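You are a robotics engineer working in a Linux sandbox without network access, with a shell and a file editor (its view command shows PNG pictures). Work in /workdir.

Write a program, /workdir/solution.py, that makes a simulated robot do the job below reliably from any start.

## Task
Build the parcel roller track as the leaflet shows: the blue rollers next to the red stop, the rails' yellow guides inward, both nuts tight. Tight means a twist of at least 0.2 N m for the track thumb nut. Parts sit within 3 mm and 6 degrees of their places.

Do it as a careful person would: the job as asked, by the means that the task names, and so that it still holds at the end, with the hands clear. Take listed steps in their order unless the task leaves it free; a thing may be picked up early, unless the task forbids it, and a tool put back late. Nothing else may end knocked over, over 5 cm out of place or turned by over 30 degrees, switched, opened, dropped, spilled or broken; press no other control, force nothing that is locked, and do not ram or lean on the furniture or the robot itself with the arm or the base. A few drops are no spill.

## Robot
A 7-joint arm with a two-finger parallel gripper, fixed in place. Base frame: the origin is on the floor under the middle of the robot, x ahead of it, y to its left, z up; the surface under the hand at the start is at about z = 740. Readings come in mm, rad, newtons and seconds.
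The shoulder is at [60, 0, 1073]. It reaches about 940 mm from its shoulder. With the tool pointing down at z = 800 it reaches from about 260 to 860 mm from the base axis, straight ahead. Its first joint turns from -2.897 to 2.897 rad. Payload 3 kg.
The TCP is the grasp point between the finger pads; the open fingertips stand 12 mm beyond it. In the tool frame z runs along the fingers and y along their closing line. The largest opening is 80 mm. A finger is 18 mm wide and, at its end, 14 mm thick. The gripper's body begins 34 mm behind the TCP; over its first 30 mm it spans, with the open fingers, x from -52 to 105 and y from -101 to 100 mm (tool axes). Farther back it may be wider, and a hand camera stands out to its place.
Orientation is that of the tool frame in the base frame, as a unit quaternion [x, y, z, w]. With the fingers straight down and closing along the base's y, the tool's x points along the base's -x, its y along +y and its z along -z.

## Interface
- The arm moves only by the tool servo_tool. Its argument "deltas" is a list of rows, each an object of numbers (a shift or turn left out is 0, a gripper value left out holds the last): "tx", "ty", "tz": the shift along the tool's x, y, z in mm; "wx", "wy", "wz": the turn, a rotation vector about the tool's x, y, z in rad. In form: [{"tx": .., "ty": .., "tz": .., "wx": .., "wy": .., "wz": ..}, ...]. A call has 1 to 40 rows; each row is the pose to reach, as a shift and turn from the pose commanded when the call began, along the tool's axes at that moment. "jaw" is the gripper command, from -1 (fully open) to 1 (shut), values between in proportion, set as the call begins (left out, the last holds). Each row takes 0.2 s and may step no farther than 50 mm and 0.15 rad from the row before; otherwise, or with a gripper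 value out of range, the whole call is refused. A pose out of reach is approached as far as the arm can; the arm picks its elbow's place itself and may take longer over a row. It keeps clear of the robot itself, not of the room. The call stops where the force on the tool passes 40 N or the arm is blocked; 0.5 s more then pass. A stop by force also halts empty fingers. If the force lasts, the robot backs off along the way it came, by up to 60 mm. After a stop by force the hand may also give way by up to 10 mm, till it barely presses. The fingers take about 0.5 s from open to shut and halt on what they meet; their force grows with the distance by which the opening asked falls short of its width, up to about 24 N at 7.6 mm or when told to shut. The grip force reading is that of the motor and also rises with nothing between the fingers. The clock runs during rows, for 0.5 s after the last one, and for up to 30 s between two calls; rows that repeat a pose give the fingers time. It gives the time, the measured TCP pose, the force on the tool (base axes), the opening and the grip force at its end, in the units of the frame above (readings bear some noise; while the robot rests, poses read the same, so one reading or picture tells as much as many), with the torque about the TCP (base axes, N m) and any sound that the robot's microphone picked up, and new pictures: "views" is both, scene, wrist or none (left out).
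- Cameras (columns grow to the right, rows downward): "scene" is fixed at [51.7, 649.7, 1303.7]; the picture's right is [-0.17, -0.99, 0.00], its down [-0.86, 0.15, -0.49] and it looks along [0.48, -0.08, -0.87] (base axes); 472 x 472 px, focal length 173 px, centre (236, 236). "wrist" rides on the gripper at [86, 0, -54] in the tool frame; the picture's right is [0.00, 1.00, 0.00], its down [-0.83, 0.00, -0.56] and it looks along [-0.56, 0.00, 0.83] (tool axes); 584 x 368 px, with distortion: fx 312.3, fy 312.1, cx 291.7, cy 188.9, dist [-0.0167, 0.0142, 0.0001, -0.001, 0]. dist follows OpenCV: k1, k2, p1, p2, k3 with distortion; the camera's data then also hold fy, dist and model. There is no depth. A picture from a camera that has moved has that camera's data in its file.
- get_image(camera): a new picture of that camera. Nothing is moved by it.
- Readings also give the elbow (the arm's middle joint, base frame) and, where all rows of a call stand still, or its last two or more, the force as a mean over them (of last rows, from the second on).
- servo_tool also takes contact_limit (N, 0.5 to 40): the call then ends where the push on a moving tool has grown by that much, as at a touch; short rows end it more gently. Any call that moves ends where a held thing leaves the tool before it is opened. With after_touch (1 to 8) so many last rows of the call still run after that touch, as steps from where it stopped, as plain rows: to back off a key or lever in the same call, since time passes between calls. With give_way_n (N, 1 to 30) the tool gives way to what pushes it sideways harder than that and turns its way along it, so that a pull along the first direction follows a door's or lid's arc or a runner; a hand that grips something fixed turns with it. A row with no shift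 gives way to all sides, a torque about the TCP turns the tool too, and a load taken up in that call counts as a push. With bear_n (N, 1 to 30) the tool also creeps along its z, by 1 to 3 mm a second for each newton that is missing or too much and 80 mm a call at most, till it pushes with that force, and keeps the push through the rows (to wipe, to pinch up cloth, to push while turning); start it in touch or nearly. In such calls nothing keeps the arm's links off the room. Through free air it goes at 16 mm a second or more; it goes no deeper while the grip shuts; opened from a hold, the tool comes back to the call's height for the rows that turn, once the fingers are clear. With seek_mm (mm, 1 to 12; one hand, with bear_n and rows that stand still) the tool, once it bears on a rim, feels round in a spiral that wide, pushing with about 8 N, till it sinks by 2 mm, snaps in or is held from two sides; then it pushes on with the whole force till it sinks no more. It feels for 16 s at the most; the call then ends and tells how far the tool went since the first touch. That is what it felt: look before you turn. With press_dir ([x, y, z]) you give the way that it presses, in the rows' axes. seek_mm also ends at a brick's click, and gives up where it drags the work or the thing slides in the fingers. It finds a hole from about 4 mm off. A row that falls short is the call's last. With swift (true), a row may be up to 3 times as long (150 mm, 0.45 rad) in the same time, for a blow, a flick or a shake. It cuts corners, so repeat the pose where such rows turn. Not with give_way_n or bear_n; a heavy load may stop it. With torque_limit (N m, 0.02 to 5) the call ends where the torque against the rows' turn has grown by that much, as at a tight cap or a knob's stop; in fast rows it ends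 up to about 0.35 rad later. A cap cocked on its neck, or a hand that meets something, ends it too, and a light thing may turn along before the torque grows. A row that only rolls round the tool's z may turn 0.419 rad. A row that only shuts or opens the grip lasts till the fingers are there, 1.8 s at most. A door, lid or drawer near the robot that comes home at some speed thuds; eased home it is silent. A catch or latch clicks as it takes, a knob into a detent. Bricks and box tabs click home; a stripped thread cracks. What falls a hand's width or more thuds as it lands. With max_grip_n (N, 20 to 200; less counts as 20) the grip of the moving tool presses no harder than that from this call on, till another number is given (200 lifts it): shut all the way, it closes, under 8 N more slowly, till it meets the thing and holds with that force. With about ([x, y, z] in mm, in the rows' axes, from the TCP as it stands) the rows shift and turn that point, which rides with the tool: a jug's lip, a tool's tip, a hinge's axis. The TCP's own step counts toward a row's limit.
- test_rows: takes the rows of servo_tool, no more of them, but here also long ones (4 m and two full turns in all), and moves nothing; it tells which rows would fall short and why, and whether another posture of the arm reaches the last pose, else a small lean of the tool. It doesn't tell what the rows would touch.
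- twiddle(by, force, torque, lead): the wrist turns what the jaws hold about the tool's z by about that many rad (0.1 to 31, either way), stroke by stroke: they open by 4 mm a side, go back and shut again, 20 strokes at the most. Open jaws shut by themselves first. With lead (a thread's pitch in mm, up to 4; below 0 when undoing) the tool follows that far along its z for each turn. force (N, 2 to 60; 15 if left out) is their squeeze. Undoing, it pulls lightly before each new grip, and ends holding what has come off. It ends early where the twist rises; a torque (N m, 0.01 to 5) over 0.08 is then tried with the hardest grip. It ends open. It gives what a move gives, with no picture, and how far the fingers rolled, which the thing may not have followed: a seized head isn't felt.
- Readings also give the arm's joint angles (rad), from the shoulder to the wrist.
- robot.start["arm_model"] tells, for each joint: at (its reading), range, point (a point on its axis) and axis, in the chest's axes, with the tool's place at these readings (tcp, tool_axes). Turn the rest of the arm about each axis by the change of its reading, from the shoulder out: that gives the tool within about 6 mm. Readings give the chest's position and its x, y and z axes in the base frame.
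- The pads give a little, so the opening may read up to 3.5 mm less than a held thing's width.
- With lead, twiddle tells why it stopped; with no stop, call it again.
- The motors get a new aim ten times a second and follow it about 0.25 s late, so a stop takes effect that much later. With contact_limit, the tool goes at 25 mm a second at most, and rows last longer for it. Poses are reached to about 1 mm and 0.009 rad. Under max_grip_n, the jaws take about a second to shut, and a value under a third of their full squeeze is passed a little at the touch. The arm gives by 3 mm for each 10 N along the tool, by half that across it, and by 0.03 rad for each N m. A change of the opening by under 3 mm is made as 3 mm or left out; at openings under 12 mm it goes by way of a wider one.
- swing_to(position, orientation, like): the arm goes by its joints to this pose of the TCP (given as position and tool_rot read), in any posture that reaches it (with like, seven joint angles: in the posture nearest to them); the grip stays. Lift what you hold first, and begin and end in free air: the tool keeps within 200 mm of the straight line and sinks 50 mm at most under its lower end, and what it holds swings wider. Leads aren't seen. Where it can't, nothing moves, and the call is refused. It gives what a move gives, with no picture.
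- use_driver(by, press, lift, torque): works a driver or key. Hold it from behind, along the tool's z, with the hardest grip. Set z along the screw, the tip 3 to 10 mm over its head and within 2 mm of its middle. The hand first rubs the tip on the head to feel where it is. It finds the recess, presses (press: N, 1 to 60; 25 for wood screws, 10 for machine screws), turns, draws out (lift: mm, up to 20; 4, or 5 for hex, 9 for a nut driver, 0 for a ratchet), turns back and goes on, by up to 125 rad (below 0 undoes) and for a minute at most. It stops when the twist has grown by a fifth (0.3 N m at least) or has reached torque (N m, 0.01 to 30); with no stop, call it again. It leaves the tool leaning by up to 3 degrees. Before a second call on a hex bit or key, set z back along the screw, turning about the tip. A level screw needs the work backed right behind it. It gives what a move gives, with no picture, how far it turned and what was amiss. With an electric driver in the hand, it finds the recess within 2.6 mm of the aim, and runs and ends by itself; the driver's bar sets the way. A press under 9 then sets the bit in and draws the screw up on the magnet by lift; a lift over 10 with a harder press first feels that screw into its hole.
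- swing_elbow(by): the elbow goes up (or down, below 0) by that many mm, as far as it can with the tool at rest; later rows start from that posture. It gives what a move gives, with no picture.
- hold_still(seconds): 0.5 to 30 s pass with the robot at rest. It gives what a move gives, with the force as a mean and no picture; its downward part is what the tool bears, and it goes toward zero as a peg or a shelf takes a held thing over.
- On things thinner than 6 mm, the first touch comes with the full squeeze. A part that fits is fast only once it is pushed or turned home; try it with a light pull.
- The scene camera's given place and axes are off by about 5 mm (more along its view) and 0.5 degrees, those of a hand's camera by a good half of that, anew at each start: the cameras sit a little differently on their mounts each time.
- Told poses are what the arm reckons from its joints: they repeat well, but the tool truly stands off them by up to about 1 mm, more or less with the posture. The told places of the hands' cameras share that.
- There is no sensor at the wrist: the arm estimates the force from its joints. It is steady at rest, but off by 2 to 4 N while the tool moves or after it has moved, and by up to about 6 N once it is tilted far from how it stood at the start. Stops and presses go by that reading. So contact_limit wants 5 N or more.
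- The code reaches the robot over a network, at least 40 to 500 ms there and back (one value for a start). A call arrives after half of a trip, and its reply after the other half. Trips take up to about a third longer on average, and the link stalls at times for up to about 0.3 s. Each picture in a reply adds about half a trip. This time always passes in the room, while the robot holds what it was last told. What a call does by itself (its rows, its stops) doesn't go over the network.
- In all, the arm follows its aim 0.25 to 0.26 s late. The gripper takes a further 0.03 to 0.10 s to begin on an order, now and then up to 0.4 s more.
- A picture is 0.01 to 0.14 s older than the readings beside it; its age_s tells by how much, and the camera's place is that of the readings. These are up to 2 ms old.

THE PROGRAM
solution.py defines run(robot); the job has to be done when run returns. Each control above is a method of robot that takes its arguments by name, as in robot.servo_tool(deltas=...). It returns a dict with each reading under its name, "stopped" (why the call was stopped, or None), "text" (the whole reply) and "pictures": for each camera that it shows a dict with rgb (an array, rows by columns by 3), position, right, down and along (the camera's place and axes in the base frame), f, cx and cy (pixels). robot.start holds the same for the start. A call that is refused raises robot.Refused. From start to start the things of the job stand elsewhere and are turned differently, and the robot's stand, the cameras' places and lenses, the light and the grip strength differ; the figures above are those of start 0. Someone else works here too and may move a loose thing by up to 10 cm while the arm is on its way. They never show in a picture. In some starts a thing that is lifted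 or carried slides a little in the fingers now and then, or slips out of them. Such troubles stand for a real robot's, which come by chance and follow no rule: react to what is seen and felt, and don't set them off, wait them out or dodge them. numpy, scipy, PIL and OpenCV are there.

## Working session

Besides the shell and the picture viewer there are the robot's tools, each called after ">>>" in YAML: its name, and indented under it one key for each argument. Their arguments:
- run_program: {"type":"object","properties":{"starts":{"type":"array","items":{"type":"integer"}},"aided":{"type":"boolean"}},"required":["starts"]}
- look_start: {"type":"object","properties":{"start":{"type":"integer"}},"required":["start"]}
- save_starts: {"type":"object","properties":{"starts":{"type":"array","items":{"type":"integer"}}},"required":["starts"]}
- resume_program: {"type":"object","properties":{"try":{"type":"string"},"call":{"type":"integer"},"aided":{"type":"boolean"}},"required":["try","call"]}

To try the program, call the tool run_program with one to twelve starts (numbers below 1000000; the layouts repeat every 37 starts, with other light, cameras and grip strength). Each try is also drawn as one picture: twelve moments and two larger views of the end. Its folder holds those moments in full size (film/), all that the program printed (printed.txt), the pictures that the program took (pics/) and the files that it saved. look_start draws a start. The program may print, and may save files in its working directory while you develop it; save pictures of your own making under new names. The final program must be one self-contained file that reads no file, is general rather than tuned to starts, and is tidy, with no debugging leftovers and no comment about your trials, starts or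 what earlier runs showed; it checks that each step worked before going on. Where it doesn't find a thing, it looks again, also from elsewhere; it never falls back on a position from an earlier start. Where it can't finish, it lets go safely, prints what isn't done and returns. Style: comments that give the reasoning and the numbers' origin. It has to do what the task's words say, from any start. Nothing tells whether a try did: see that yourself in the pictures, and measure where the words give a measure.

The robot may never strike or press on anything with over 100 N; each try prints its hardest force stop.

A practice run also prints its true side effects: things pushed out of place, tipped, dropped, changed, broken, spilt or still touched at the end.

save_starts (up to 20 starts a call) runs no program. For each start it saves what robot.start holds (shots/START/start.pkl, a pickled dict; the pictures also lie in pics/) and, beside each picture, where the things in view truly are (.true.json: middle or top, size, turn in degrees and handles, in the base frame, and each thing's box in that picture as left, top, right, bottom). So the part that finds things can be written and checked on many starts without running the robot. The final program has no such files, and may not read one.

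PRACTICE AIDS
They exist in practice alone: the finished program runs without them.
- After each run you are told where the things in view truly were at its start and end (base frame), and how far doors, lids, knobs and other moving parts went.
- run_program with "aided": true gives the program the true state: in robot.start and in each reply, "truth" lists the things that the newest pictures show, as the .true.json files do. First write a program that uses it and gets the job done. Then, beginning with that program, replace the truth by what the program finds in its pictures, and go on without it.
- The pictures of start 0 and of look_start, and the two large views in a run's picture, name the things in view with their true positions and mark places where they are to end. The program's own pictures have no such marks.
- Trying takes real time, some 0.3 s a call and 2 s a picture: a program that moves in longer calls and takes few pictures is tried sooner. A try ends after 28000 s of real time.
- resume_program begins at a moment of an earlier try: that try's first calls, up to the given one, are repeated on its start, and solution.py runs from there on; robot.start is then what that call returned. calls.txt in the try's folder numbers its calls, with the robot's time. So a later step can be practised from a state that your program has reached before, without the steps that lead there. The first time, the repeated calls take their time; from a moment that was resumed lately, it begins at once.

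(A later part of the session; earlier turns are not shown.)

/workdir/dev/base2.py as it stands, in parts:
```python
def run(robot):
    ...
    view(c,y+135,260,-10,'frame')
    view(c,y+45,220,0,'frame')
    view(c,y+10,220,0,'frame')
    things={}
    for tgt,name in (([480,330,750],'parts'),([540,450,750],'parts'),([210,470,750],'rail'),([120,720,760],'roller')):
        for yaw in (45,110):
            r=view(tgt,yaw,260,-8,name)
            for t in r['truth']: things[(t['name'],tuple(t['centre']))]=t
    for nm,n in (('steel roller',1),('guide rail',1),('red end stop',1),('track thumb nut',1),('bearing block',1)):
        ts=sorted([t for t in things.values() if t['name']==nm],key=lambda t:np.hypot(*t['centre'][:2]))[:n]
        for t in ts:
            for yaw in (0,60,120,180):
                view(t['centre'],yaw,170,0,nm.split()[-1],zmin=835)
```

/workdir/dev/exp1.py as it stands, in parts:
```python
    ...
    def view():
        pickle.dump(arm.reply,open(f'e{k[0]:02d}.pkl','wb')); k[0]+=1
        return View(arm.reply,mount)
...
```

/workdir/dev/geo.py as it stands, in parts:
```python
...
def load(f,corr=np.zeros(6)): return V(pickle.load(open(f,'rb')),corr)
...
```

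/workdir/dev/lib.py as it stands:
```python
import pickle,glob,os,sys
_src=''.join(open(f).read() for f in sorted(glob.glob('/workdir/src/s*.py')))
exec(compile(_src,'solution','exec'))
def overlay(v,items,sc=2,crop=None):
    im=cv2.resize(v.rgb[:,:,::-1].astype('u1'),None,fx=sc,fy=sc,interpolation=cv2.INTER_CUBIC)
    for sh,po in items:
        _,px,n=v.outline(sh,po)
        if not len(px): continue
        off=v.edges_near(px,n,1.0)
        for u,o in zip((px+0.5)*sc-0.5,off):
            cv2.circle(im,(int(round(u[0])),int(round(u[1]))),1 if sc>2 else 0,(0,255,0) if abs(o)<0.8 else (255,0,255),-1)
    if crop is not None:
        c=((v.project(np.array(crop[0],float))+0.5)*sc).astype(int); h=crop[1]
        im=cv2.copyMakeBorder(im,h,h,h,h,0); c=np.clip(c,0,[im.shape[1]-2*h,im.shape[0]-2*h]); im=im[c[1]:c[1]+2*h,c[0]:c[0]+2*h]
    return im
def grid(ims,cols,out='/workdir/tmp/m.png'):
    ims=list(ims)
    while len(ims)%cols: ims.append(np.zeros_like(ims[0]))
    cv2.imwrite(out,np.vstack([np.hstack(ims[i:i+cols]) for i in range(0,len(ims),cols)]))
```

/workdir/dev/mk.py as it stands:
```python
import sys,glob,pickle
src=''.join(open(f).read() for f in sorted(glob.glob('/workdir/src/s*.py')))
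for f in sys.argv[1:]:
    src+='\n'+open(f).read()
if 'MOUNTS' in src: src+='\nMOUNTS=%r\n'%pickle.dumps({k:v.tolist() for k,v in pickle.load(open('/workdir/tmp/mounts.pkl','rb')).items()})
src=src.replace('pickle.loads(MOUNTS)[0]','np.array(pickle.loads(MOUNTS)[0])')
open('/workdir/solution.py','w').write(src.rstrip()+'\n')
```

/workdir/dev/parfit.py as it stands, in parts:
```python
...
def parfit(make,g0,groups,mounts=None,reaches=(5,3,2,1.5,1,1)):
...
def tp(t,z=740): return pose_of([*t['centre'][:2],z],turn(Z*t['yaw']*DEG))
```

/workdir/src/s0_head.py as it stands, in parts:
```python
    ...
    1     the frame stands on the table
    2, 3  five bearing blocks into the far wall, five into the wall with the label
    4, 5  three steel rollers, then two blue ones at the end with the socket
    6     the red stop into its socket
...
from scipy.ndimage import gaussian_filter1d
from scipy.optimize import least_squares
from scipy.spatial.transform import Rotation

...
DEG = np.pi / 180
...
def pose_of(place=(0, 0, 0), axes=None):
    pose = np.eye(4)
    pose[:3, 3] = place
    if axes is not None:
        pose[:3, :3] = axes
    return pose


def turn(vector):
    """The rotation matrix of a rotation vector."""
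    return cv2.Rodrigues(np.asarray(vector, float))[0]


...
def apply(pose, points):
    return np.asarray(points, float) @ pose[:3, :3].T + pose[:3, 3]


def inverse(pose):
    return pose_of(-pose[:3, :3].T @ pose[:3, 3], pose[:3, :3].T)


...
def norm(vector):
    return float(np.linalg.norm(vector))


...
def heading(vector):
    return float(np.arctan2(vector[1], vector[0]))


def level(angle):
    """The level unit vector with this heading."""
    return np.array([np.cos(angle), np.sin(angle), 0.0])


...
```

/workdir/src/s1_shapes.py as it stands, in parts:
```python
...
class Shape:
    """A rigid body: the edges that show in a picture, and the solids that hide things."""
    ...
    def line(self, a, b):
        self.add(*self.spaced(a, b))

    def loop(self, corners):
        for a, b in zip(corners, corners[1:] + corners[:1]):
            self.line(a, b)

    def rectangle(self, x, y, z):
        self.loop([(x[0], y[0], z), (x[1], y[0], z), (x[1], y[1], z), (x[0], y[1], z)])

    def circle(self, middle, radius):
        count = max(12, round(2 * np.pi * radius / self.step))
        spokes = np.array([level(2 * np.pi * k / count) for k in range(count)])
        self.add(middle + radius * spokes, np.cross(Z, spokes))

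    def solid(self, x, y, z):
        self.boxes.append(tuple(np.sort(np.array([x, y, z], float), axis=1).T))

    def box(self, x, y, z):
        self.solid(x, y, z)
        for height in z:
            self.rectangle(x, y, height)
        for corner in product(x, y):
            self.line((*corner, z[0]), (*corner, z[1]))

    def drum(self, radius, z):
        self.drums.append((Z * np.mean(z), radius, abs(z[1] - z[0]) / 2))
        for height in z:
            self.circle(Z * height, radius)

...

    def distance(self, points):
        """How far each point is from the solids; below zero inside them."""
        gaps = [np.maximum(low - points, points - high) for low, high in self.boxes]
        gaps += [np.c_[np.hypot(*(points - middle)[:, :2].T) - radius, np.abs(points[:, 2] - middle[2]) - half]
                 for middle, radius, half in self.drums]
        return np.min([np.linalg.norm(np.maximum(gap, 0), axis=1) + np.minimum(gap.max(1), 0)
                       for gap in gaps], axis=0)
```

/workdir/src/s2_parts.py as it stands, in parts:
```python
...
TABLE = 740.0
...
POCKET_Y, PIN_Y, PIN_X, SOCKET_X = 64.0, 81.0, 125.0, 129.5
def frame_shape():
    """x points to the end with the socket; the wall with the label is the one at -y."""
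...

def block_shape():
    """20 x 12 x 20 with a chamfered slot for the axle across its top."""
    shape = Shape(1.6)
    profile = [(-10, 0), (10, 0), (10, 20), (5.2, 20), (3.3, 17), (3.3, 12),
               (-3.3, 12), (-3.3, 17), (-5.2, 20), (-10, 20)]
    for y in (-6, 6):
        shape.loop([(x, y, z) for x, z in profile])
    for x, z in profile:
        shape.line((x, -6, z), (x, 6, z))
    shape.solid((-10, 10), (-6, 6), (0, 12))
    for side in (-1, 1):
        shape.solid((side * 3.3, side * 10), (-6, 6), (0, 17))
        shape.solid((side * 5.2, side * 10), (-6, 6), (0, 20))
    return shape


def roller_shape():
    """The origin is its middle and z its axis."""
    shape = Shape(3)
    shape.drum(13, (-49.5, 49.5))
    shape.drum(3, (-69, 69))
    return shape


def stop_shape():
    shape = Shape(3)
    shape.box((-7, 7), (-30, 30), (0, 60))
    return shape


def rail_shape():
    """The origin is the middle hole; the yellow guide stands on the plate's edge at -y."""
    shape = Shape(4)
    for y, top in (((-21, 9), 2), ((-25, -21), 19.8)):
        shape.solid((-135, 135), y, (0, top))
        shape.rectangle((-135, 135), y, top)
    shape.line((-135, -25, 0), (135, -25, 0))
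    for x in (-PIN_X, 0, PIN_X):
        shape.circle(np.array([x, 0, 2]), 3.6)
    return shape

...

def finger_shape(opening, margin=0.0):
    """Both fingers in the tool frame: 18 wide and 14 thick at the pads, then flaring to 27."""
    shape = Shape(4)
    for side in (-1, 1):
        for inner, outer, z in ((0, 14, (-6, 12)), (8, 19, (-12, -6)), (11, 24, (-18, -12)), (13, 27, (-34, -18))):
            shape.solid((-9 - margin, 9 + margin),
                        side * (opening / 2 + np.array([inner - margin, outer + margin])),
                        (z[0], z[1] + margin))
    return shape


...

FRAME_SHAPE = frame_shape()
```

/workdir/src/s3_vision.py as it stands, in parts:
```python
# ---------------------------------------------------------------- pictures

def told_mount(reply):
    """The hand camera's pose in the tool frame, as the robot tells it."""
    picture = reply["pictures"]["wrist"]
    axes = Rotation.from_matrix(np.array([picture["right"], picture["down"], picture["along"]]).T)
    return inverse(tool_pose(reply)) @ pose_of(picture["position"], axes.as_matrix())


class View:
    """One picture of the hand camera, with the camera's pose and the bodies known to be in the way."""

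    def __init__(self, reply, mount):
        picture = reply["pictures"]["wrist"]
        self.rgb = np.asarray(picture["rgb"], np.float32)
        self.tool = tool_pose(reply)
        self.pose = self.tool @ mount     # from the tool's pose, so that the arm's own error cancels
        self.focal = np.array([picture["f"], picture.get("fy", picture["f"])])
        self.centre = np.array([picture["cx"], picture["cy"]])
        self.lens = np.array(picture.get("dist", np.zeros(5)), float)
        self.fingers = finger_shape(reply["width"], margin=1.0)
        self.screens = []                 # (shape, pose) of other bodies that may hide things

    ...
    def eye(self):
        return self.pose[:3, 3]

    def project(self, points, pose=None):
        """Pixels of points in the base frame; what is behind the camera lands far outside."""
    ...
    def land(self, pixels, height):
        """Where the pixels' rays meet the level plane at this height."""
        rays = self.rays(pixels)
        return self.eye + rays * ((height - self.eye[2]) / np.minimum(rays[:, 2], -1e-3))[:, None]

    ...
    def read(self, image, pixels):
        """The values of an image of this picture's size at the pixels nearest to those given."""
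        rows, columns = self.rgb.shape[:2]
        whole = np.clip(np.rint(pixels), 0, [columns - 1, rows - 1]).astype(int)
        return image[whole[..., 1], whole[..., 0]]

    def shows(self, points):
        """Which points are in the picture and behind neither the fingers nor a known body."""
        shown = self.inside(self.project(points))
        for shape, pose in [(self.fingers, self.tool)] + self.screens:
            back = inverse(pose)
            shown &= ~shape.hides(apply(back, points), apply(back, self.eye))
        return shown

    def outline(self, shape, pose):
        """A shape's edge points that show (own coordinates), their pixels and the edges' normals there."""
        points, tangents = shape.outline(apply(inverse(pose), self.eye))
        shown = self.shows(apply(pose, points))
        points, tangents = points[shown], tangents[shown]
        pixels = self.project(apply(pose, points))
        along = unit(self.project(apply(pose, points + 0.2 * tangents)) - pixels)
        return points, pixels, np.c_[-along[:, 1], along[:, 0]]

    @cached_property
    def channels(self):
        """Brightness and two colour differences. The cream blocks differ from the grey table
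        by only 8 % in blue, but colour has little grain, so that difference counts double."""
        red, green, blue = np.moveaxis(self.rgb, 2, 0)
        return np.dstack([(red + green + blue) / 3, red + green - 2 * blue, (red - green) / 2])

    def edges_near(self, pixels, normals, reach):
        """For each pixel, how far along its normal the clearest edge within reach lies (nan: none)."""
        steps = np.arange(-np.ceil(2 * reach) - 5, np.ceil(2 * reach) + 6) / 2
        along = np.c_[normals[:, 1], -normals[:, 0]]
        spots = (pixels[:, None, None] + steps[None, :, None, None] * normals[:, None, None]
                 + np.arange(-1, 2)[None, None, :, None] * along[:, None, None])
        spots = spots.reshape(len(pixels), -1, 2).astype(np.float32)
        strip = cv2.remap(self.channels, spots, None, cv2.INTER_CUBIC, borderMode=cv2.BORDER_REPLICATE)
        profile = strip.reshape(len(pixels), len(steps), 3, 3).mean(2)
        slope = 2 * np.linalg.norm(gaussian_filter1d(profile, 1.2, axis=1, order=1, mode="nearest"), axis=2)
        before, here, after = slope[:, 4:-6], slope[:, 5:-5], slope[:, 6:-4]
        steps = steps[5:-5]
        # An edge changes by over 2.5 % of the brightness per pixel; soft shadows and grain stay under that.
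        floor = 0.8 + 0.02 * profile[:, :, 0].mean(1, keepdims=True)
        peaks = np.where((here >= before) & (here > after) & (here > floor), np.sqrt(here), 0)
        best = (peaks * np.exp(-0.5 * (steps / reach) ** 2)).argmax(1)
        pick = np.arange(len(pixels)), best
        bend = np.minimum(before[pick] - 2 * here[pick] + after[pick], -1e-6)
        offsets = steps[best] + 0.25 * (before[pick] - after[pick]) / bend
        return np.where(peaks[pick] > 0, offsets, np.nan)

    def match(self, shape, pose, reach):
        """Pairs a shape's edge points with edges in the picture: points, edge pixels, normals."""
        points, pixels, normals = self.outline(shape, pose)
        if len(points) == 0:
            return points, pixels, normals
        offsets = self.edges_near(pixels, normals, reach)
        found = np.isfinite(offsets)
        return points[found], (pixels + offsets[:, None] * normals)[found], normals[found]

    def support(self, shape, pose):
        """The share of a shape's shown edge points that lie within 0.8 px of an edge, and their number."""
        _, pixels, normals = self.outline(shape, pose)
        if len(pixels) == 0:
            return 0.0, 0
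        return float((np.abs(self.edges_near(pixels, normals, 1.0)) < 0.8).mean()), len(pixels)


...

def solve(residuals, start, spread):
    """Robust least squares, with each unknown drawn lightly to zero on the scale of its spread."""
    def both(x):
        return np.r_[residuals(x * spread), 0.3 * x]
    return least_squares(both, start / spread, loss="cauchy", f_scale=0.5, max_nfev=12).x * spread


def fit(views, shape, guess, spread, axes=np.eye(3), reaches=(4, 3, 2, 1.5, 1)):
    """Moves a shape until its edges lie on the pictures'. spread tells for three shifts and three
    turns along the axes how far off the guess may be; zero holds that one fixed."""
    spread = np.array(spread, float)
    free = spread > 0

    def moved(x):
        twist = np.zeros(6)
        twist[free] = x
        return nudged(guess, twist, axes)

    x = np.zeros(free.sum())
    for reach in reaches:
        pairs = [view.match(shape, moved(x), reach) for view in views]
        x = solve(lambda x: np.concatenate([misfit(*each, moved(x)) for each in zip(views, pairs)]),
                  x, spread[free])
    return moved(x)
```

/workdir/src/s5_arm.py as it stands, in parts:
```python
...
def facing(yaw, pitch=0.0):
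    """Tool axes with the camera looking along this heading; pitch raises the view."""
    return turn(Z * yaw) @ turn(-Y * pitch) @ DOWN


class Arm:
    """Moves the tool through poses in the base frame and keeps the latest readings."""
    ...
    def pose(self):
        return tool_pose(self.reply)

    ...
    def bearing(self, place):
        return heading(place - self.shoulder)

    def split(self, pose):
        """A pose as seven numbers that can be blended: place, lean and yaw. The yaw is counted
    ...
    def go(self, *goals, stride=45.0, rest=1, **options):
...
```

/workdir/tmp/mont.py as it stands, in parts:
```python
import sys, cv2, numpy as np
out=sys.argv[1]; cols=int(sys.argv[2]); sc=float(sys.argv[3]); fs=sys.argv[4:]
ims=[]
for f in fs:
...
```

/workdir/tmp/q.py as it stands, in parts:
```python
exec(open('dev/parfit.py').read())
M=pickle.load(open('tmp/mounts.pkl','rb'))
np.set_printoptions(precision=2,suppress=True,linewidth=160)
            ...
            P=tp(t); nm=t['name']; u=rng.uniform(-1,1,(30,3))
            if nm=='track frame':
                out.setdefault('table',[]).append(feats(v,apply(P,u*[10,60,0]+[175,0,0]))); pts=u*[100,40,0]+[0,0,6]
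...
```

```bash
cd /workdir && python - <<'E'
s=open('src/s2_parts.py').read()
a=s.index('def block_shape'); b=s.index('def finger_shape')
s=s[:a]+'''def block_shape():
    """20 x 12 x 22 with a chamfered slot for the axle; its tapered foot of 2 mm doesn't show from above."""
    shape = Shape(1.6)
    profile = [(-10, 1.9), (10, 1.9), (10, 22), (5.25, 22), (3.35, 19), (3.35, 14),
               (-3.35, 14), (-3.35, 19), (-5.25, 22), (-10, 22)]
    for y in (-6, 6):
        shape.loop([(x, y, z) for x, z in profile])
    for x, z in profile:
        shape.line((x, -6, z), (x, 6, z))
    shape.solid((-8.5, 8.5), (-4.5, 4.5), (0, 1.9))
    shape.solid((-10, 10), (-6, 6), (1.9, 14))
    for side in (-1, 1):
        shape.solid((side * 3.35, side * 10), (-6, 6), (1.9, 19))
        shape.solid((side * 5.25, side * 10), (-6, 6), (1.9, 22))
    return shape


def roller_shape():
    """The origin is its middle and z its axis."""
    shape = Shape(3)
    shape.drum(13, (-50, 50))
    shape.drum(3, (-69, 69))
    return shape


def stop_shape():
    """14 x 60 x 62, with a foot like the block's."""
    shape = Shape(3)
    shape.solid((-5.5, 5.5), (-28.5, 28.5), (0, 2))
    shape.box((-7, 7), (-30, 30), (2, 62))
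    return shape


def rail_shape():
    """The origin is under the middle hole; the yellow guide stands on the plate's edge at -y."""
    shape = Shape(4)
    for y, top in (((-21.1, 9), 4), ((-25, -21.1), 21.6)):
        shape.solid((-135, 135), y, (0, top))
        shape.rectangle((-135, 135), y, top)
    for x in (-PIN_X, 0, PIN_X):
        shape.circle(np.array([x, 0, 4]), 3.6)
    return shape


def nut_shape():
    shape = Shape(2)
    shape.drum(8.9, (0, 20.7))
    shape.drum(13.7, (20.7, 30.6))
    return shape


'''+s[b:]
s=s.replace('''FRAME_SHAPE = frame_shape()

''','''def lying(*vector):
    return turn(np.array(vector, float) * DEG)


class Kind:
    """What all parts of one sort have in common."""

    def __init__(self, name, shape, colour, core, slack, period, rests):
        self.name, self.shape, self.colour = name, shape, colour
        self.core = np.array(list(product(*core)), float)   # inner points: they bear its colour in any view
        self.middle = self.core.mean(0)
        self.slack = slack                # how finely it is searched for
        self.period = period              # the turn about the upright after which it looks the same
        self.rests = rests                # its axes when it rests on something level; the usual way first
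        self.radius = np.linalg.norm(shape.skin - self.middle, axis=1).max()


UPRIGHT = np.eye(3)
FRAME = Kind("frame", frame_shape(), "green", [(-110, -75, -25, 25, 75, 110), (-62, 0, 62), (3,)], 6, 2 * np.pi, [UPRIGHT])
BLOCK = Kind("block", block_shape(), "cream", [(-7, 7), (-3, 3), (5, 11, 18)], 1.5, np.pi, [UPRIGHT])
STEEL = Kind("steel roller", roller_shape(), "steel", [(-5, 5), (-5, 5), (-36, -12, 12, 36)], 3, np.pi, [lying(90, 0, 0)])
BLUE = Kind("blue roller", STEEL.shape, "blue", [(-5, 5), (-5, 5), (-36, -12, 12, 36)], 3, np.pi, [lying(90, 0, 0)])
STOP = Kind("stop", stop_shape(), "red", [(-3, 3), (-23, 23), (9, 32, 55)], 2.5, np.pi, [UPRIGHT])
RAIL = Kind("rail", rail_shape(), "yellow", [range(-120, 121, 30), (-23,), (18,)], 3, 2 * np.pi, [UPRIGHT])
NUT = Kind("nut", nut_shape(), "black", [(-4, 4), (-4, 4), (6, 16, 26)], 1.5, 0, [UPRIGHT])

''')
open('src/s2_parts.py','w').write(s)

s=open('src/s3_vision.py').read()
a=s.index('def solve'); b=s.index('def fit(')
s=s[:a]+'''def solve(residuals, x, spread):
    """One robust least-squares step from x, each unknown drawn lightly to zero on the scale of its spread."""
    now = residuals(x)
    slopes = np.array([residuals(x + 1e-3 * nudge) - now for nudge in np.diag(spread)]).T / 1e-3
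    step, pull = np.zeros(len(x)), 0.1 * np.eye(len(x))
    for _ in range(6):
        weighted = slopes.T / (1 + ((now + slopes @ step) / 0.5) ** 2)   # beyond 0.5 px a pair counts ever less
        step = -np.linalg.solve(weighted @ slopes + pull, weighted @ now + pull @ (x / spread))
    return x + step * spread


'''+s[b:]
s=s.replace('''    def __init__(self, reply, mount):''','''    def __init__(self, reply, mount, tint=None):''').replace('''        self.screens = []  ''','''        self.tint = tint                  # the table's warmth and redness, once they are known
        self.maps = {}
        self.screens = []  ''')
s=s.replace('''    def edges_near(''','''    @cached_property
    def tones(self):
        """Warmth, redness and brightness as logarithms, counted from the table's, and local contrast."""
        red, green, blue = np.moveaxis(np.log(cv2.GaussianBlur(self.rgb, (0, 0), 1.0) + 4), 2, 0)
        tones = np.dstack([(red + green) / 2 - blue, red - green, (red + green + blue) / 3])
        if self.tint is not None:
            table = (np.abs(tones[..., :2] - self.tint) < 0.025).all(2)
            tones -= np.median(tones[table], axis=0) if table.mean() > 0.03 else (*self.tint, np.log(140))
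        bright = tones[..., 2]
        contrast = np.sqrt(np.abs(cv2.blur(bright ** 2, (11, 11)) - cv2.blur(bright, (11, 11)) ** 2))
        return np.dstack([tones, contrast])

    def coloured(self, colour):
        if colour not in self.maps:
            low, high = np.array(COLOURS[colour]).T
            self.maps[colour] = ((self.tones > low) & (self.tones < high)).all(2)
        return self.maps[colour]

    def silhouette(self, shape, pose):
        mask = np.zeros(self.rgb.shape[:2], np.uint8)
        for corners in shape.hulls:
            pixels = self.project(apply(pose, corners))
            cv2.fillConvexPoly(mask, cv2.convexHull(np.rint(pixels).astype(np.int32)), 1)
        return mask

    @cached_property
    def open(self):
        """The pixels that the fingers leave free."""
        return cv2.dilate(self.silhouette(self.fingers, self.tool), np.ones((5, 5))) == 0

    @cached_property
    def ridges(self):
        """For eight directions of the normal, how clearly each pixel is such an edge (0 to 1)."""
        smooth = cv2.GaussianBlur(self.channels, (0, 0), 0.8)
        dx, dy = (cv2.Sobel(smooth, cv2.CV_32F, *order, scale=1 / 8) for order in ((1, 0), (0, 1)))
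        angle = 0.5 * np.arctan2(2 * (dx * dy).sum(2), (dx * dx - dy * dy).sum(2))
        slope = np.sqrt((dx * dx + dy * dy).sum(2))
        grid = np.dstack(np.meshgrid(*map(np.arange, slope.shape[::-1]))).astype(np.float32)
        across = np.dstack([np.cos(angle), np.sin(angle)])
        crest = np.all([slope >= cv2.remap(slope, grid + k * across, None, cv2.INTER_LINEAR) for k in (-1, 1)], 0)
        strength = crest * np.clip(slope / (0.8 + 0.02 * smooth[..., 0]) - 0.6, 0, 1)
        return [strength * np.maximum(np.cos(2 * (angle - k * np.pi / 8)), 0) ** 2 for k in range(8)]

    def edge_map(self, radius):
        """The ridges spread over so many pixels, weakening with distance; 0.4 where nothing can be seen."""
        if radius not in self.maps:
            spread = [np.mean([cv2.dilate(ridge.astype(np.float32), np.ones((2 * r + 1, 2 * r + 1)))
                               for r in (radius - 1, radius)], axis=0) for ridge in self.ridges]
            self.maps[radius] = np.where(self.open, np.array(spread), 0.4)
            self.maps[radius][:, [0, -1]] = self.maps[radius][:, :, [0, -1]] = 0.4
        return self.maps[radius]

    def edges_near(''')
s=s.replace('''# ---------------------------------------------------------------- pictures
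''','''# ---------------------------------------------------------------- pictures

ANY = (-9, 9)
COLOURS = {                               # ranges of View.tones, about twice as wide as the parts' own
    "green": [(-0.35, 0.25), (-9, -0.25), ANY, ANY],
    "cream": [(0.04, 0.25), (-0.12, 0.12), (-1.1, 9), ANY],
    "steel": [(-0.2, 0.15), (-0.2, 0.15), ANY, (0.04, 9)],
    "blue": [(-9, -0.45), (-9, 0), ANY, ANY],
    "red": [(0.2, 1.0), (0.65, 9), ANY, ANY],
    "yellow": [(0.5, 9), (0.05, 0.45), ANY, ANY],
    "black": [(-0.25, 0.15), (-0.2, 0.15), (-9, -0.65), ANY],
    "table": [(-0.06, 0.04), (-0.1, 0.06), (-1.0, 0.35), ANY],
}

''')
open('src/s3_vision.py','w').write(s)

s=open('src/s1_shapes.py').read()
s=s.replace('''    def distance(self''','''    @cached_property
    def hulls(self):
        """For each solid, the points that span it."""
        rim = np.array([level(k * np.pi / 8) for k in range(16)])
        return ([np.array(list(product(*zip(low, high)))) for low, high in self.boxes]
                + [np.vstack([middle + radius * rim + Z * z for z in (-half, half)])
                   for middle, radius, half in self.drums])

    def distance(self''')
open('src/s1_shapes.py','w').write(s)
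s=open('src/s0_head.py').read().replace("from scipy.optimize import least_squares\n","")
open('src/s0_head.py','w').write(s)
E
sed -i '1a from scipy.optimize import least_squares' dev/lib.py
cat > src/s4_search.py <<'E'
# ---------------------------------------------------------------- finding parts

class Part:
    def __init__(self, kind, pose, score=1.0):
        self.kind, self.pose, self.score = kind, pose, score

    @property
    def shape(self):
        return self.kind.shape

    @property
    def middle(self):
        return apply(self.pose, self.kind.middle)

    def distance(self, points):
        return self.shape.distance(apply(inverse(self.pose), np.atleast_2d(points)))


def rest_height(kind, axes):
    """How high a part's middle is above what it rests on."""
    return -((kind.shape.skin - kind.middle) @ axes[2]).min()


def guesses(view, kind, rest, ground, near, within):
    """Rough poses in which a part resting this way has its colour and its edges where the picture has."""
    colour = view.coloured(kind.colour) & view.open
    pixels = np.argwhere(colour[::2, ::2])[:, ::-1] * 2
    if len(pixels) == 0:
        return []
    lift = rest_height(kind, rest)
    spots = view.land(pixels, ground(view.land(pixels, TABLE + lift)) + lift)
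    # A part that spans under 14 px can't be told from others.
    keep = np.linalg.norm(spots - view.eye, axis=1) < min(kind.radius * view.focal[0] / 9, 900)
    if near is not None:
        keep &= np.linalg.norm((spots - near)[:, :2], axis=1) < within
    grid = 1.4 * kind.slack
    spots = spots[keep][np.unique(np.rint(spots[keep, :2] / grid), axis=0, return_index=True)[1]]
    likely = np.where(view.open, colour, 0.6)
    likely[[0, -1]] = likely[:, [0, -1]] = 0.6
    period = kind.period if rest is kind.rests[0] else 2 * np.pi
    found = []
    for yaw in np.arange(0, period + 1e-6, 2 * kind.slack / kind.radius):
        axes = turn(Z * yaw) @ rest
        share = view.read(likely, view.project(spots[:, None] + (kind.core - kind.middle) @ axes.T)).mean(1)
        origins = spots[share > 0.76] - axes @ kind.middle
        tiles = np.rint(origins[:, :2] / 80) @ (1, 1000)    # within a tile the same edges show
        for tile in np.unique(tiles):
            places = origins[tiles == tile]
            sample = pose_of(places.mean(0), axes)
            points, tangents = kind.shape.outline(apply(inverse(sample), view.eye))
            points, tangents = (each[::1 + len(each) // 120] @ axes.T for each in (points, tangents))
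            along = view.project(sample[:3, 3] + points + tangents) - view.project(sample[:3, 3] + points)
            bins = np.rint(np.arctan2(along[:, 0], -along[:, 1]) / (np.pi / 8)).astype(int) % 8
            edges = view.edge_map(int(np.ceil(kind.slack * view.focal[0] / norm(sample[:3, 3] - view.eye))))
            at = np.rint(view.project(places[:, None] + points)).astype(int)
            scores = edges[bins, at[..., 1].clip(0, edges.shape[1] - 1), at[..., 0].clip(0, edges.shape[2] - 1)].mean(1)
            found += [Part(kind, pose_of(place, axes), score) for place, score in zip(places, scores) if score > 0.4]
    return found


def likeness(view, part):
    """How well the picture bears out a part at this pose, from 0 to 1: its edges are there, and
    its colour fills its silhouette without going on around it."""
    support, count = view.support(part.shape, part.pose)
    own = len(part.shape.outline(apply(inverse(part.pose), view.eye))[0])
    if count < 0.5 * own:
        return 0.0
    core = apply(part.pose, part.kind.core)
    core = core[view.shows(core)]
    colour = view.coloured(part.kind.colour)
    fill = view.read(colour, view.project(core)).mean() if len(core) else 0.0
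    body = view.silhouette(part.shape, part.pose)
    ring = (cv2.dilate(body, np.ones((11, 11))) > cv2.dilate(body, np.ones((5, 5)))) & view.open
    spill = colour[ring].mean() if ring.any() and part.kind is not STEEL else 0.0
    part.info = (round(support, 2), round(fill, 2), round(spill, 2), round(count / own, 2))
    return support * min(1.0, fill / 0.8) * min(1.0, 1.3 - spill)


def refined(views, part, slack):
    """The part fitted to the pictures as it rests, from a pose within about slack of the true one."""
    kind = part.kind
    sink = 3 if kind in (STEEL, BLUE) else 0      # rollers rest on a ribbed board of unknown height
    spread = (slack, slack, sink, 0, 0, slack / kind.radius if kind.period else 0)
    reach = slack * views[0].focal[0] / norm(part.middle - views[0].eye)
    reaches = [max(1.0, reach * share) for share in (1.3, 1, 0.7, 0.5, 0.3, 0.2)]
    better = Part(kind, fit(views, kind.shape, part.pose, spread, reaches=reaches))
    better.score = max(likeness(view, better) for view in views)
    return better


def search(view, kind, ground, near=None, within=0, rests=None, enough=0.6):
    """The parts of a kind that the picture shows, the surest first."""
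    rough = [part for rest in rests or kind.rests[:1] for part in guesses(view, kind, rest, ground, near, within)]
    rough.sort(key=lambda part: -part.score)
    middles = np.array([part.middle for part in rough])
    corners = np.array([apply(part.pose, kind.core[0]) for part in rough])
    waiting, tried = np.ones(len(rough), bool), []
    while waiting.any() and len(tried) < 40:
        k = waiting.argmax()
        tried.append(refined([view], rough[k], kind.slack))
        tried[-1].rough = rough[k].score
        waiting &= np.maximum(*(np.linalg.norm(each - each[k], axis=1) for each in (middles, corners))) > 3 * kind.slack
        if tried[-1].score > 0.8:
            waiting &= tried[-1].distance(middles) > 3
    found = []
    for part in sorted(tried, key=lambda part: -part.score):
        if part.score > enough and all(other.distance(apply(part.pose, kind.core)).min() > 2 for other in found):
            found.append(part)
    return found


E
cat > tmp/det.py <<'E'
exec(open('dev/parfit.py').read())
import time
M=pickle.load(open('tmp/mounts.pkl','rb'))
TINT={0:(-.08,-.11),5:(-.13,-.10),7:(-.03,-.07),10:(-.04,-.08)}
NAME={'track frame':FRAME,'bearing block':BLOCK,'steel roller':STEEL,'blue brake roller':BLUE,'guide rail':RAIL,'red end stop':STOP,'track thumb nut':NUT}
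kinds=[globals()[k] for k in sys.argv[1].split(',')]
for kind in kinds:
  good=[];bad=[];ims=[];T=0;miss=0
  for s in S:
    allt=[t for n,r in R[s] for t in r['truth'] if NAME.get(t['name']) is kind]
    for i,(n,r) in enumerate(R[s]):
        if i%2: continue
        v=View(r,M[s],np.array(TINT[s])); t0=time.time()
        ps=search(v,kind,lambda p:np.full(len(p),TABLE+(4 if kind in(STEEL,BLUE) else 0)),enough=0.4); T+=time.time()-t0
        for p in ps:
            c=apply(p.pose,[0,-8 if kind is RAIL else 0,0])
            ok=any(norm((c-t['centre'])[:2])<3 for t in allt)
            (good if ok else bad).append((round(p.score,2),round(p.rough,2),p.info,s,i,int(norm(p.middle-v.eye)),overlay(v,[(p.shape,p.pose)],3 if kind.radius<30 else 1,(p.middle,100))))
  good.sort(key=lambda g:g[0]); bad.sort(key=lambda g:-g[0])
  print(kind.name,'time/view',round(T/72,2),'good',len(good),np.percentile([g[0] for g in good],[0,5,25,50,75]),'rough',np.percentile([g[1] for g in good],[0,5,50]),'bad',len(bad),[b[0] for b in bad][:30])
  for g in good[:8]+bad[:24]:
      cv2.putText(g[-1],f'{g[0]} s{g[3]} v{g[4]} d{g[5]}',(2,14),0,0.5,(0,0,255),1); cv2.putText(g[-1],' '.join(map(str,map(float,g[2]))),(2,194),0,0.5,(0,0,255),1)
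  grid([g[-1] for g in good[:8]+bad[:24]],8,f'tmp/det_{kind.name.split()[0]}.png')
E
(python tmp/det.py BLOCK,NUT,STOP & python tmp/det.py RAIL,BLUE,STEEL,FRAME; wait) 2>&1 | sed 's/np.float64//g; s/np.float32//g'
```

```text
block time/view 0.41 good 192 [0.65 0.76 0.85 0.91 0.95] rough [0.44999999 0.62       0.81999999] bad 91 [0.98, 0.98, 0.96, 0.95, 0.93, 0.93, 0.92, 0.89, 0.8, 0.78, 0.75, 0.73, 0.72, 0.71, (0.68), 0.67, 0.66, 0.66, 0.65, 0.64, (0.64), 0.64, 0.64, 0.63, (0.63), 0.62, 0.62, 0.61, 0.61, 0.61]
nut time/view 0.06 good 30 [0.79   0.82   0.86   0.9    0.9375] rough [0.74000001 0.76349999 0.86500001] bad 24 [0.97, 0.97, 0.96, 0.95, 0.95, 0.95, 0.94, 0.67, 0.66, 0.59, (0.58), (0.55), 0.51, (0.5), (0.5), (0.5), 0.5, 0.48, (0.48), (0.48), (0.47), 0.46, 0.45, (0.4)]
stop time/view 0.05 good 17 [0.85  0.858 0.94  0.96  0.99 ] rough [0.64999998 0.73       0.87      ] bad 16 [1.0, 0.94, 0.84, (0.66), (0.64), 0.62, 0.61, (0.54), (0.53), (0.5), (0.47), (0.46), (0.44), 0.43, (0.43), (0.42)]
rail time/view 0.16 good 28 [0.77  0.85  0.955 0.99  1.   ] rough [0.61000001 0.69750001 0.85000002] bad 15 [0.99, 0.99, 0.99, 0.96, 0.91, 0.88, 0.83, 0.79, 0.67, 0.66, 0.64, 0.58, 0.56, 0.41, 0.4]
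blue roller time/view 0.06 good 21 [0.71 0.72 0.81 0.86 0.88] rough [0.68000001 0.75999999 0.86000001] bad 14 [0.96, 0.93, 0.92, 0.89, 0.89, 0.87, 0.87, 0.87, 0.86, 0.86, 0.82, 0.81, 0.78, 0.75]
steel roller time/view 0.54 good 32 [0.64   0.7055 0.8    0.87   0.9   ] rough [0.54000002 0.68200001 0.89999998] bad 131 [0.89, 0.88, 0.82, 0.8, 0.79, 0.78, 0.77, 0.76, 0.74, 0.74, 0.72, 0.72, 0.71, 0.69, 0.69, 0.69, 0.69, 0.69, 0.69, 0.67, 0.67, 0.67, 0.66, 0.66, 0.65, (0.65), 0.65, (0.65), 0.63, 0.62]
frame time/view 0.69 good 16 [0.77   0.8075 0.8375 0.86   0.9025] rough [0.73000002 0.88000001 0.94      ] bad 8 [0.83, 0.68, 0.61, 0.59, 0.58, 0.54, 0.48, 0.42]
```

```bash
cd /workdir && python - <<'E'
import cv2,numpy as np
a=[cv2.imread(f'tmp/det_{k}.png') for k in('block','steel')]
cv2.imwrite('tmp/m.png',np.vstack(a))
E
```

```text
(no output)
```

View /workdir/tmp/m.png

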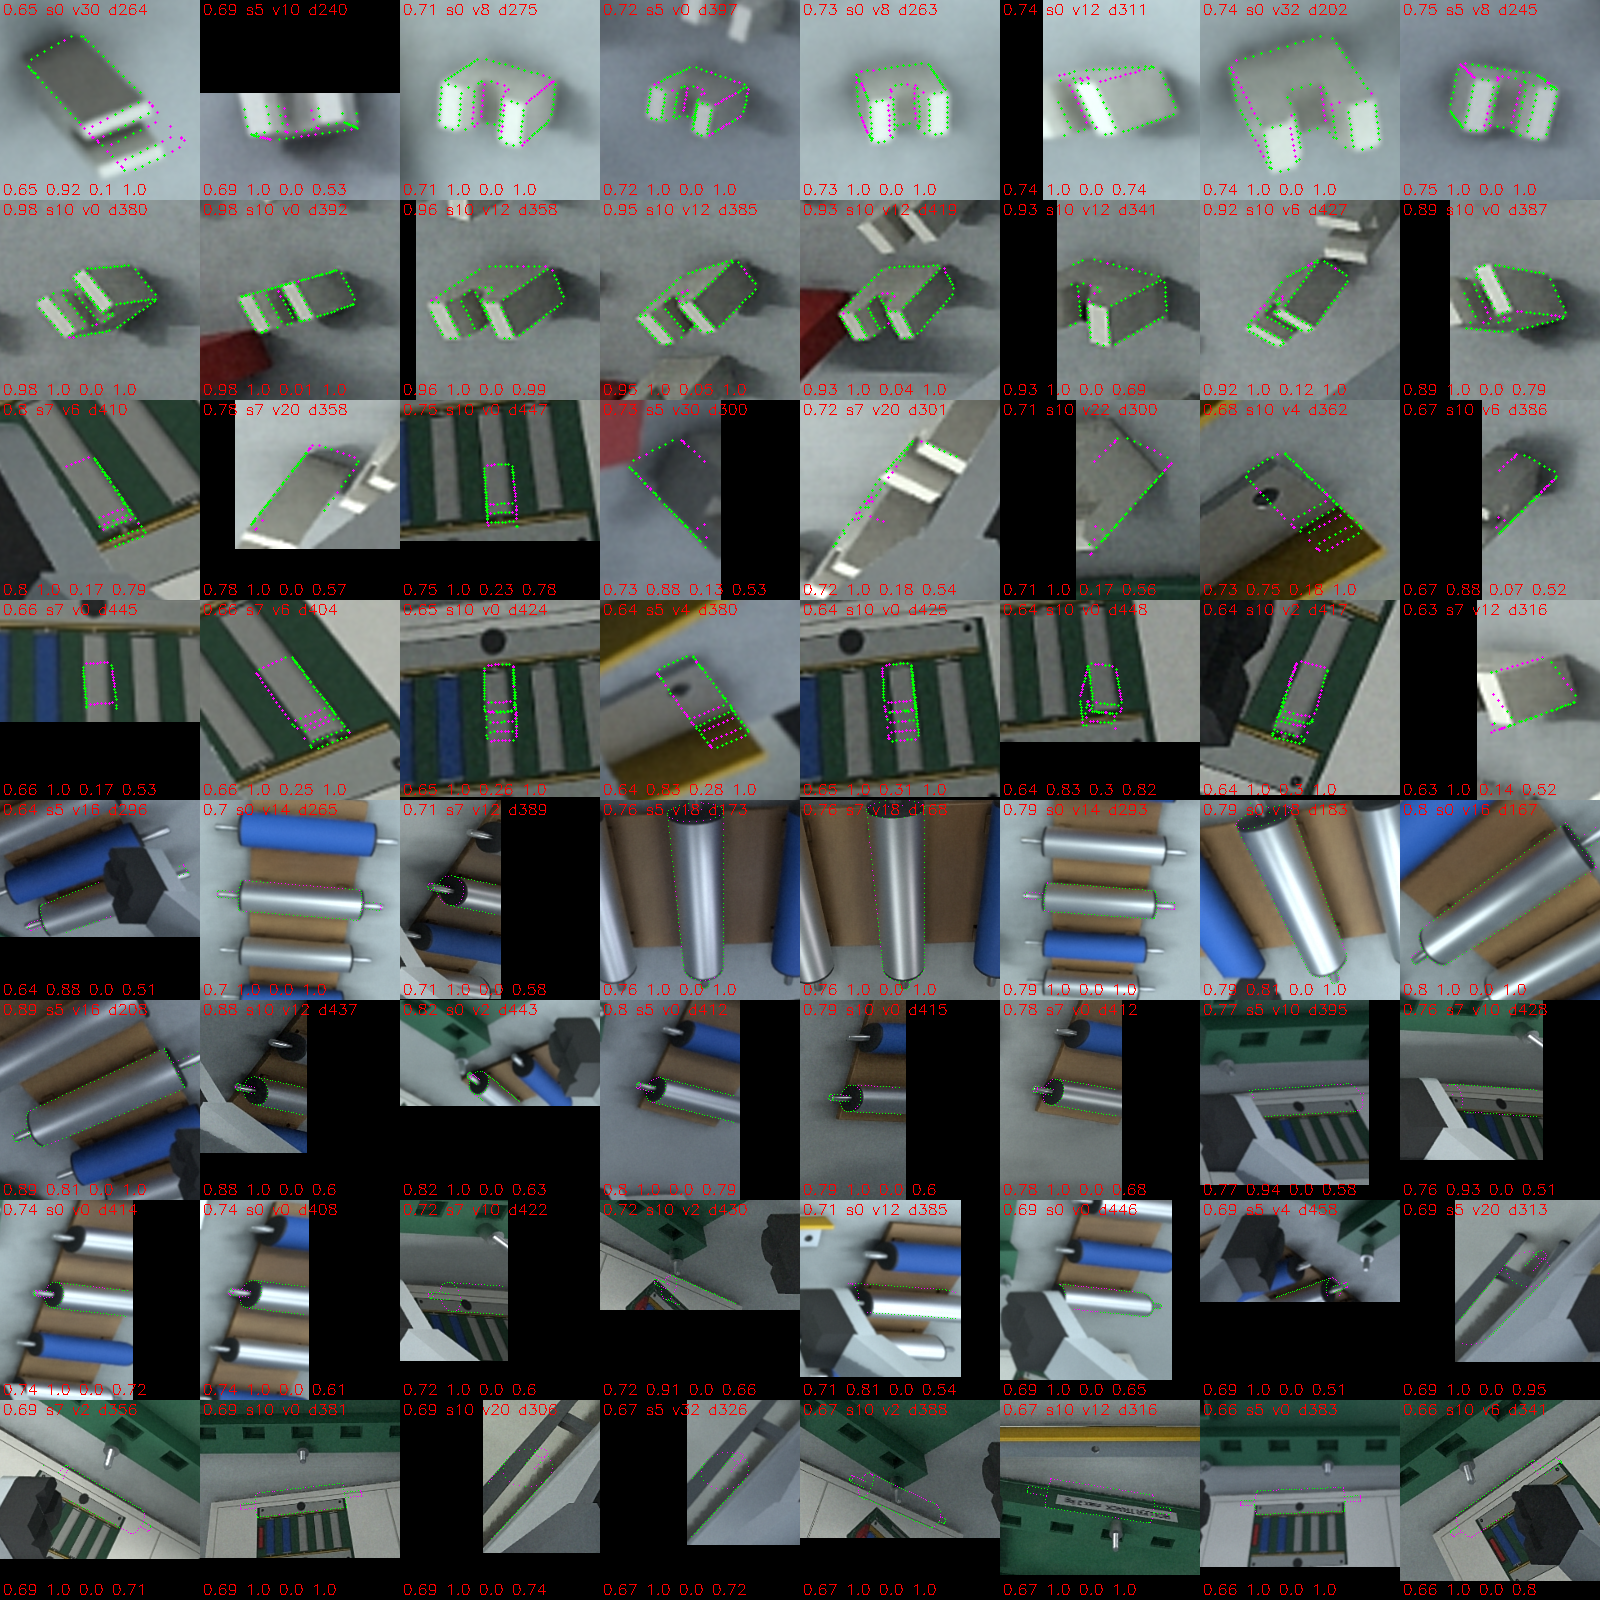

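```bash
cd /workdir && cat > tmp/q.py <<'E'
exec(open('dev/parfit.py').read())
for s in S:
    allt={(t['name'],tuple(t['centre'])):t for n,r in R[s] for t in r['truth']}
    F=tp([t for t in allt.values() if t['name']=='track frame'][0])
    print(s,F[:2,3],round(heading(F[:3,0])/DEG))
    for t in allt.values():
        if t['name'] in('bearing block','steel roller','blue brake roller','track frame'): continue
        print('   ',t['name'],apply(inverse(F),t['centre']).round(),t['size'],round(t['yaw']-heading(F[:3,0])/DEG),t['tilt'],t['foot_top_z'])
E
python tmp/q.py | cut -c1-130; python tmp/mont.py tmp/m.png 3 1.1 shots/{0,3,11,16,21,29}/pics/000_scene.png
```

```text
0 [350. 570.] -43
    guide rail [ -42. -204.   11.] [270.0, 34.0, 22.0] -9 0 [740.0, 762.0]
    guide rail [ -35. -128.   11.] [270.0, 34.0, 22.0] -2 0 [740.0, 762.0]
    red end stop [283. -52.  31.] [14.0, 60.0, 63.0] 92 0 [740.0, 803.0]
    track thumb nut [ 93. 162.  16.] [27.0, 27.0, 32.0] 12 0 [740.0, 772.0]
    track thumb nut [314.   5.  16.] [27.0, 27.0, 32.0] 2 0 [740.0, 772.0]
    ribbed board [-260.   10.    5.] [90.0, 276.0, 10.0] -7 0 [740.0, 749.0]
    track leaflet [-101.  302.  133.] [420.0, 193.0, 265.0] -2 0 [740.0, 1005.0]
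    red tape gun [-613.  -36.   29.] [307.0, 125.0, 58.0] 93 0 [740.0, 798.0]
5 [337. 590.] -43
    guide rail [ -62. -236.   11.] [270.0, 34.0, 22.0] -3 0 [740.0, 762.0]
    guide rail [  11. -167.   11.] [270.0, 34.0, 22.0] 2 0 [740.0, 762.0]
    red end stop [307. -36.  31.] [14.0, 60.0, 63.0] 95 0 [740.0, 803.0]
    track thumb nut [228. 117.  16.] [27.0, 27.0, 32.0] -11 0 [740.0, 772.0]
    track thumb nut [315.  64.  16.] [27.0, 27.0, 32.0] -21 0 [740.0, 772.0]
    track leaflet [-71. 235. 133.] [420.0, 193.0, 265.0] 2 0 [740.0, 1005.0]
    ribbed board [-282. -101.    5.] [90.0, 276.0, 10.0] -14 0 [740.0, 749.0]
    battery cover [453. -21.   6.] [44.0, 64.0, 12.0] -2 0 [740.0, 752.0]
    red tape gun [-590.  -42.   29.] [307.0, 125.0, 58.0] 93 0 [740.0, 798.0]
    battery cover [533. -24.   6.] [44.0, 64.0, 12.0] 0 0 [740.0, 752.0]
    hand scanner [ 473. -174.   11.] [56.0, 150.0, 22.0] 0 0 [740.0, 762.0]
    hand scanner [ 563. -177.   11.] [56.0, 150.0, 22.0] -3 0 [740.0, 762.0]
7 [349. 575.] -48
    guide rail [ -33. -199.   11.] [270.0, 34.0, 22.0] 6 0 [740.0, 762.0]
    guide rail [  -3. -140.   11.] [270.0, 34.0, 22.0] 3 0 [740.0, 762.0]
    red end stop [259.  -6.  31.] [14.0, 60.0, 63.0] 79 0 [740.0, 803.0]
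    track thumb nut [232.  86.  16.] [27.0, 27.0, 32.0] -13 0 [740.0, 772.0]
    track thumb nut [244. 190.  16.] [27.0, 27.0, 32.0] 18 0 [740.0, 772.0]
    track leaflet [-132.  266.  133.] [420.0, 193.0, 265.0] -2 0 [740.0, 1005.0]
    ribbed board [-283. -111.    5.] [90.0, 276.0, 10.0] -9 0 [740.0, 749.0]
    battery cover [434.  19.   6.] [44.0, 64.0, 12.0] 3 0 [740.0, 752.0]
    hand scanner [ 467. -131.   11.] [56.0, 150.0, 22.0] 5 0 [740.0, 762.0]
    battery cover [514.  24.   6.] [44.0, 64.0, 12.0] 5 0 [740.0, 752.0]
    red tape gun [-603.  -92.   29.] [307.0, 125.0, 58.0] 98 0 [740.0, 798.0]
10 [372. 603.] -57
```

View /workdir/runs/010_start0/film.png

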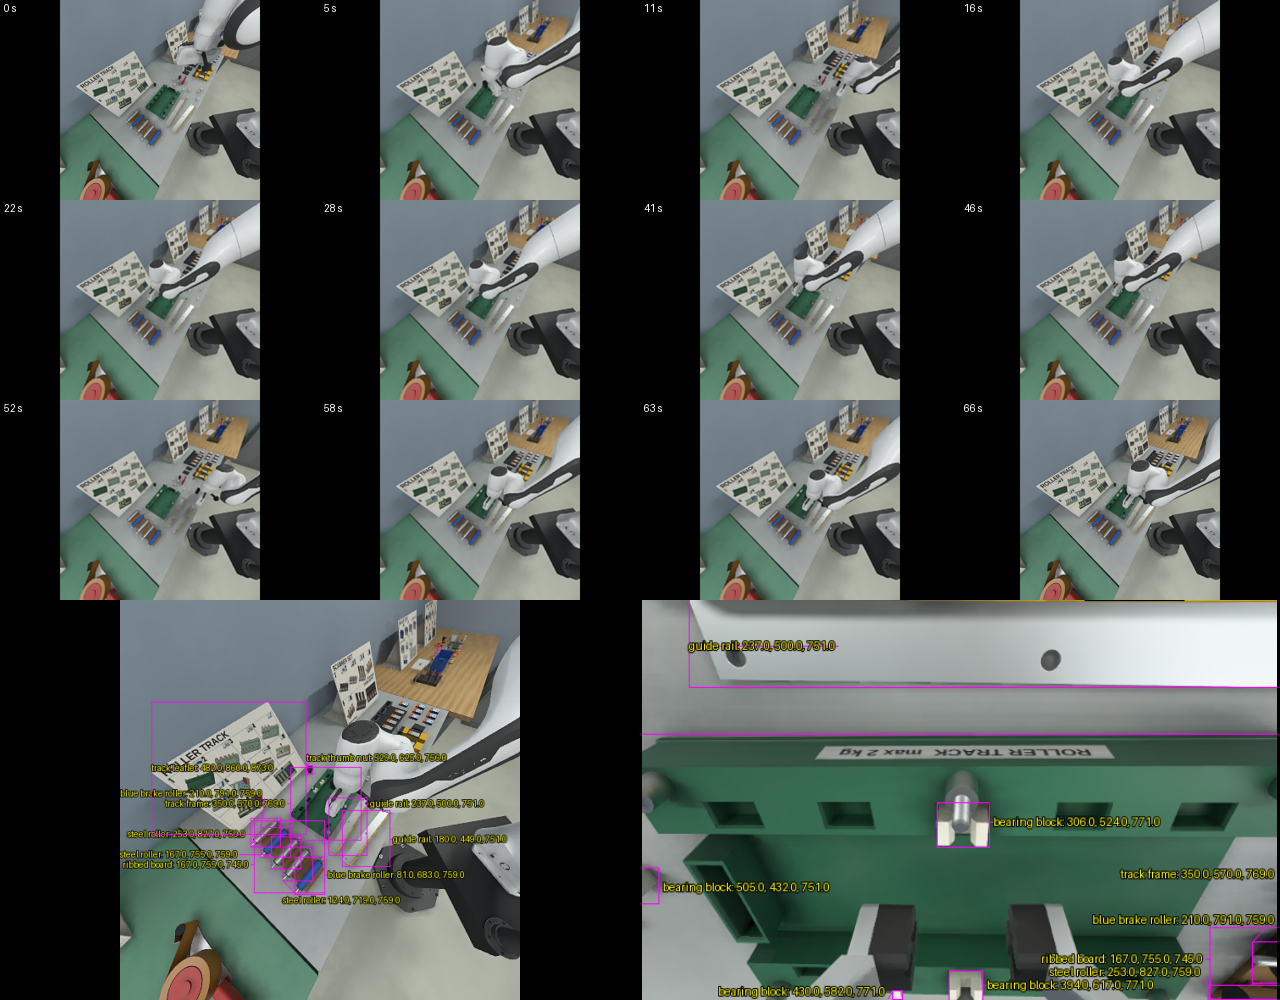

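```bash
cd /workdir && cat > dev/exp3.py <<'E'
import pickle
def run(robot):
    arm=Arm(robot)
    b0=arm.bearing(arm.pose[:3,3])
    f=[t for t in robot.start['truth'] if t['name']=='track frame'][0]
    bf=arm.bearing(np.array(f['centre']))
    for k,b in enumerate((bf-35*DEG,bf-10*DEG,bf+15*DEG)):
        p=arm.shoulder*[1,1,0]+level(b)*430+Z*1030
        arm.go(pose_of(p,facing(b,8*DEG)),views='wrist',rest=2)
        pickle.dump(arm.reply,open(f'w{k}.pkl','wb'))
E
python dev/mk.py dev/exp3.py
```

```text
(no output)
```

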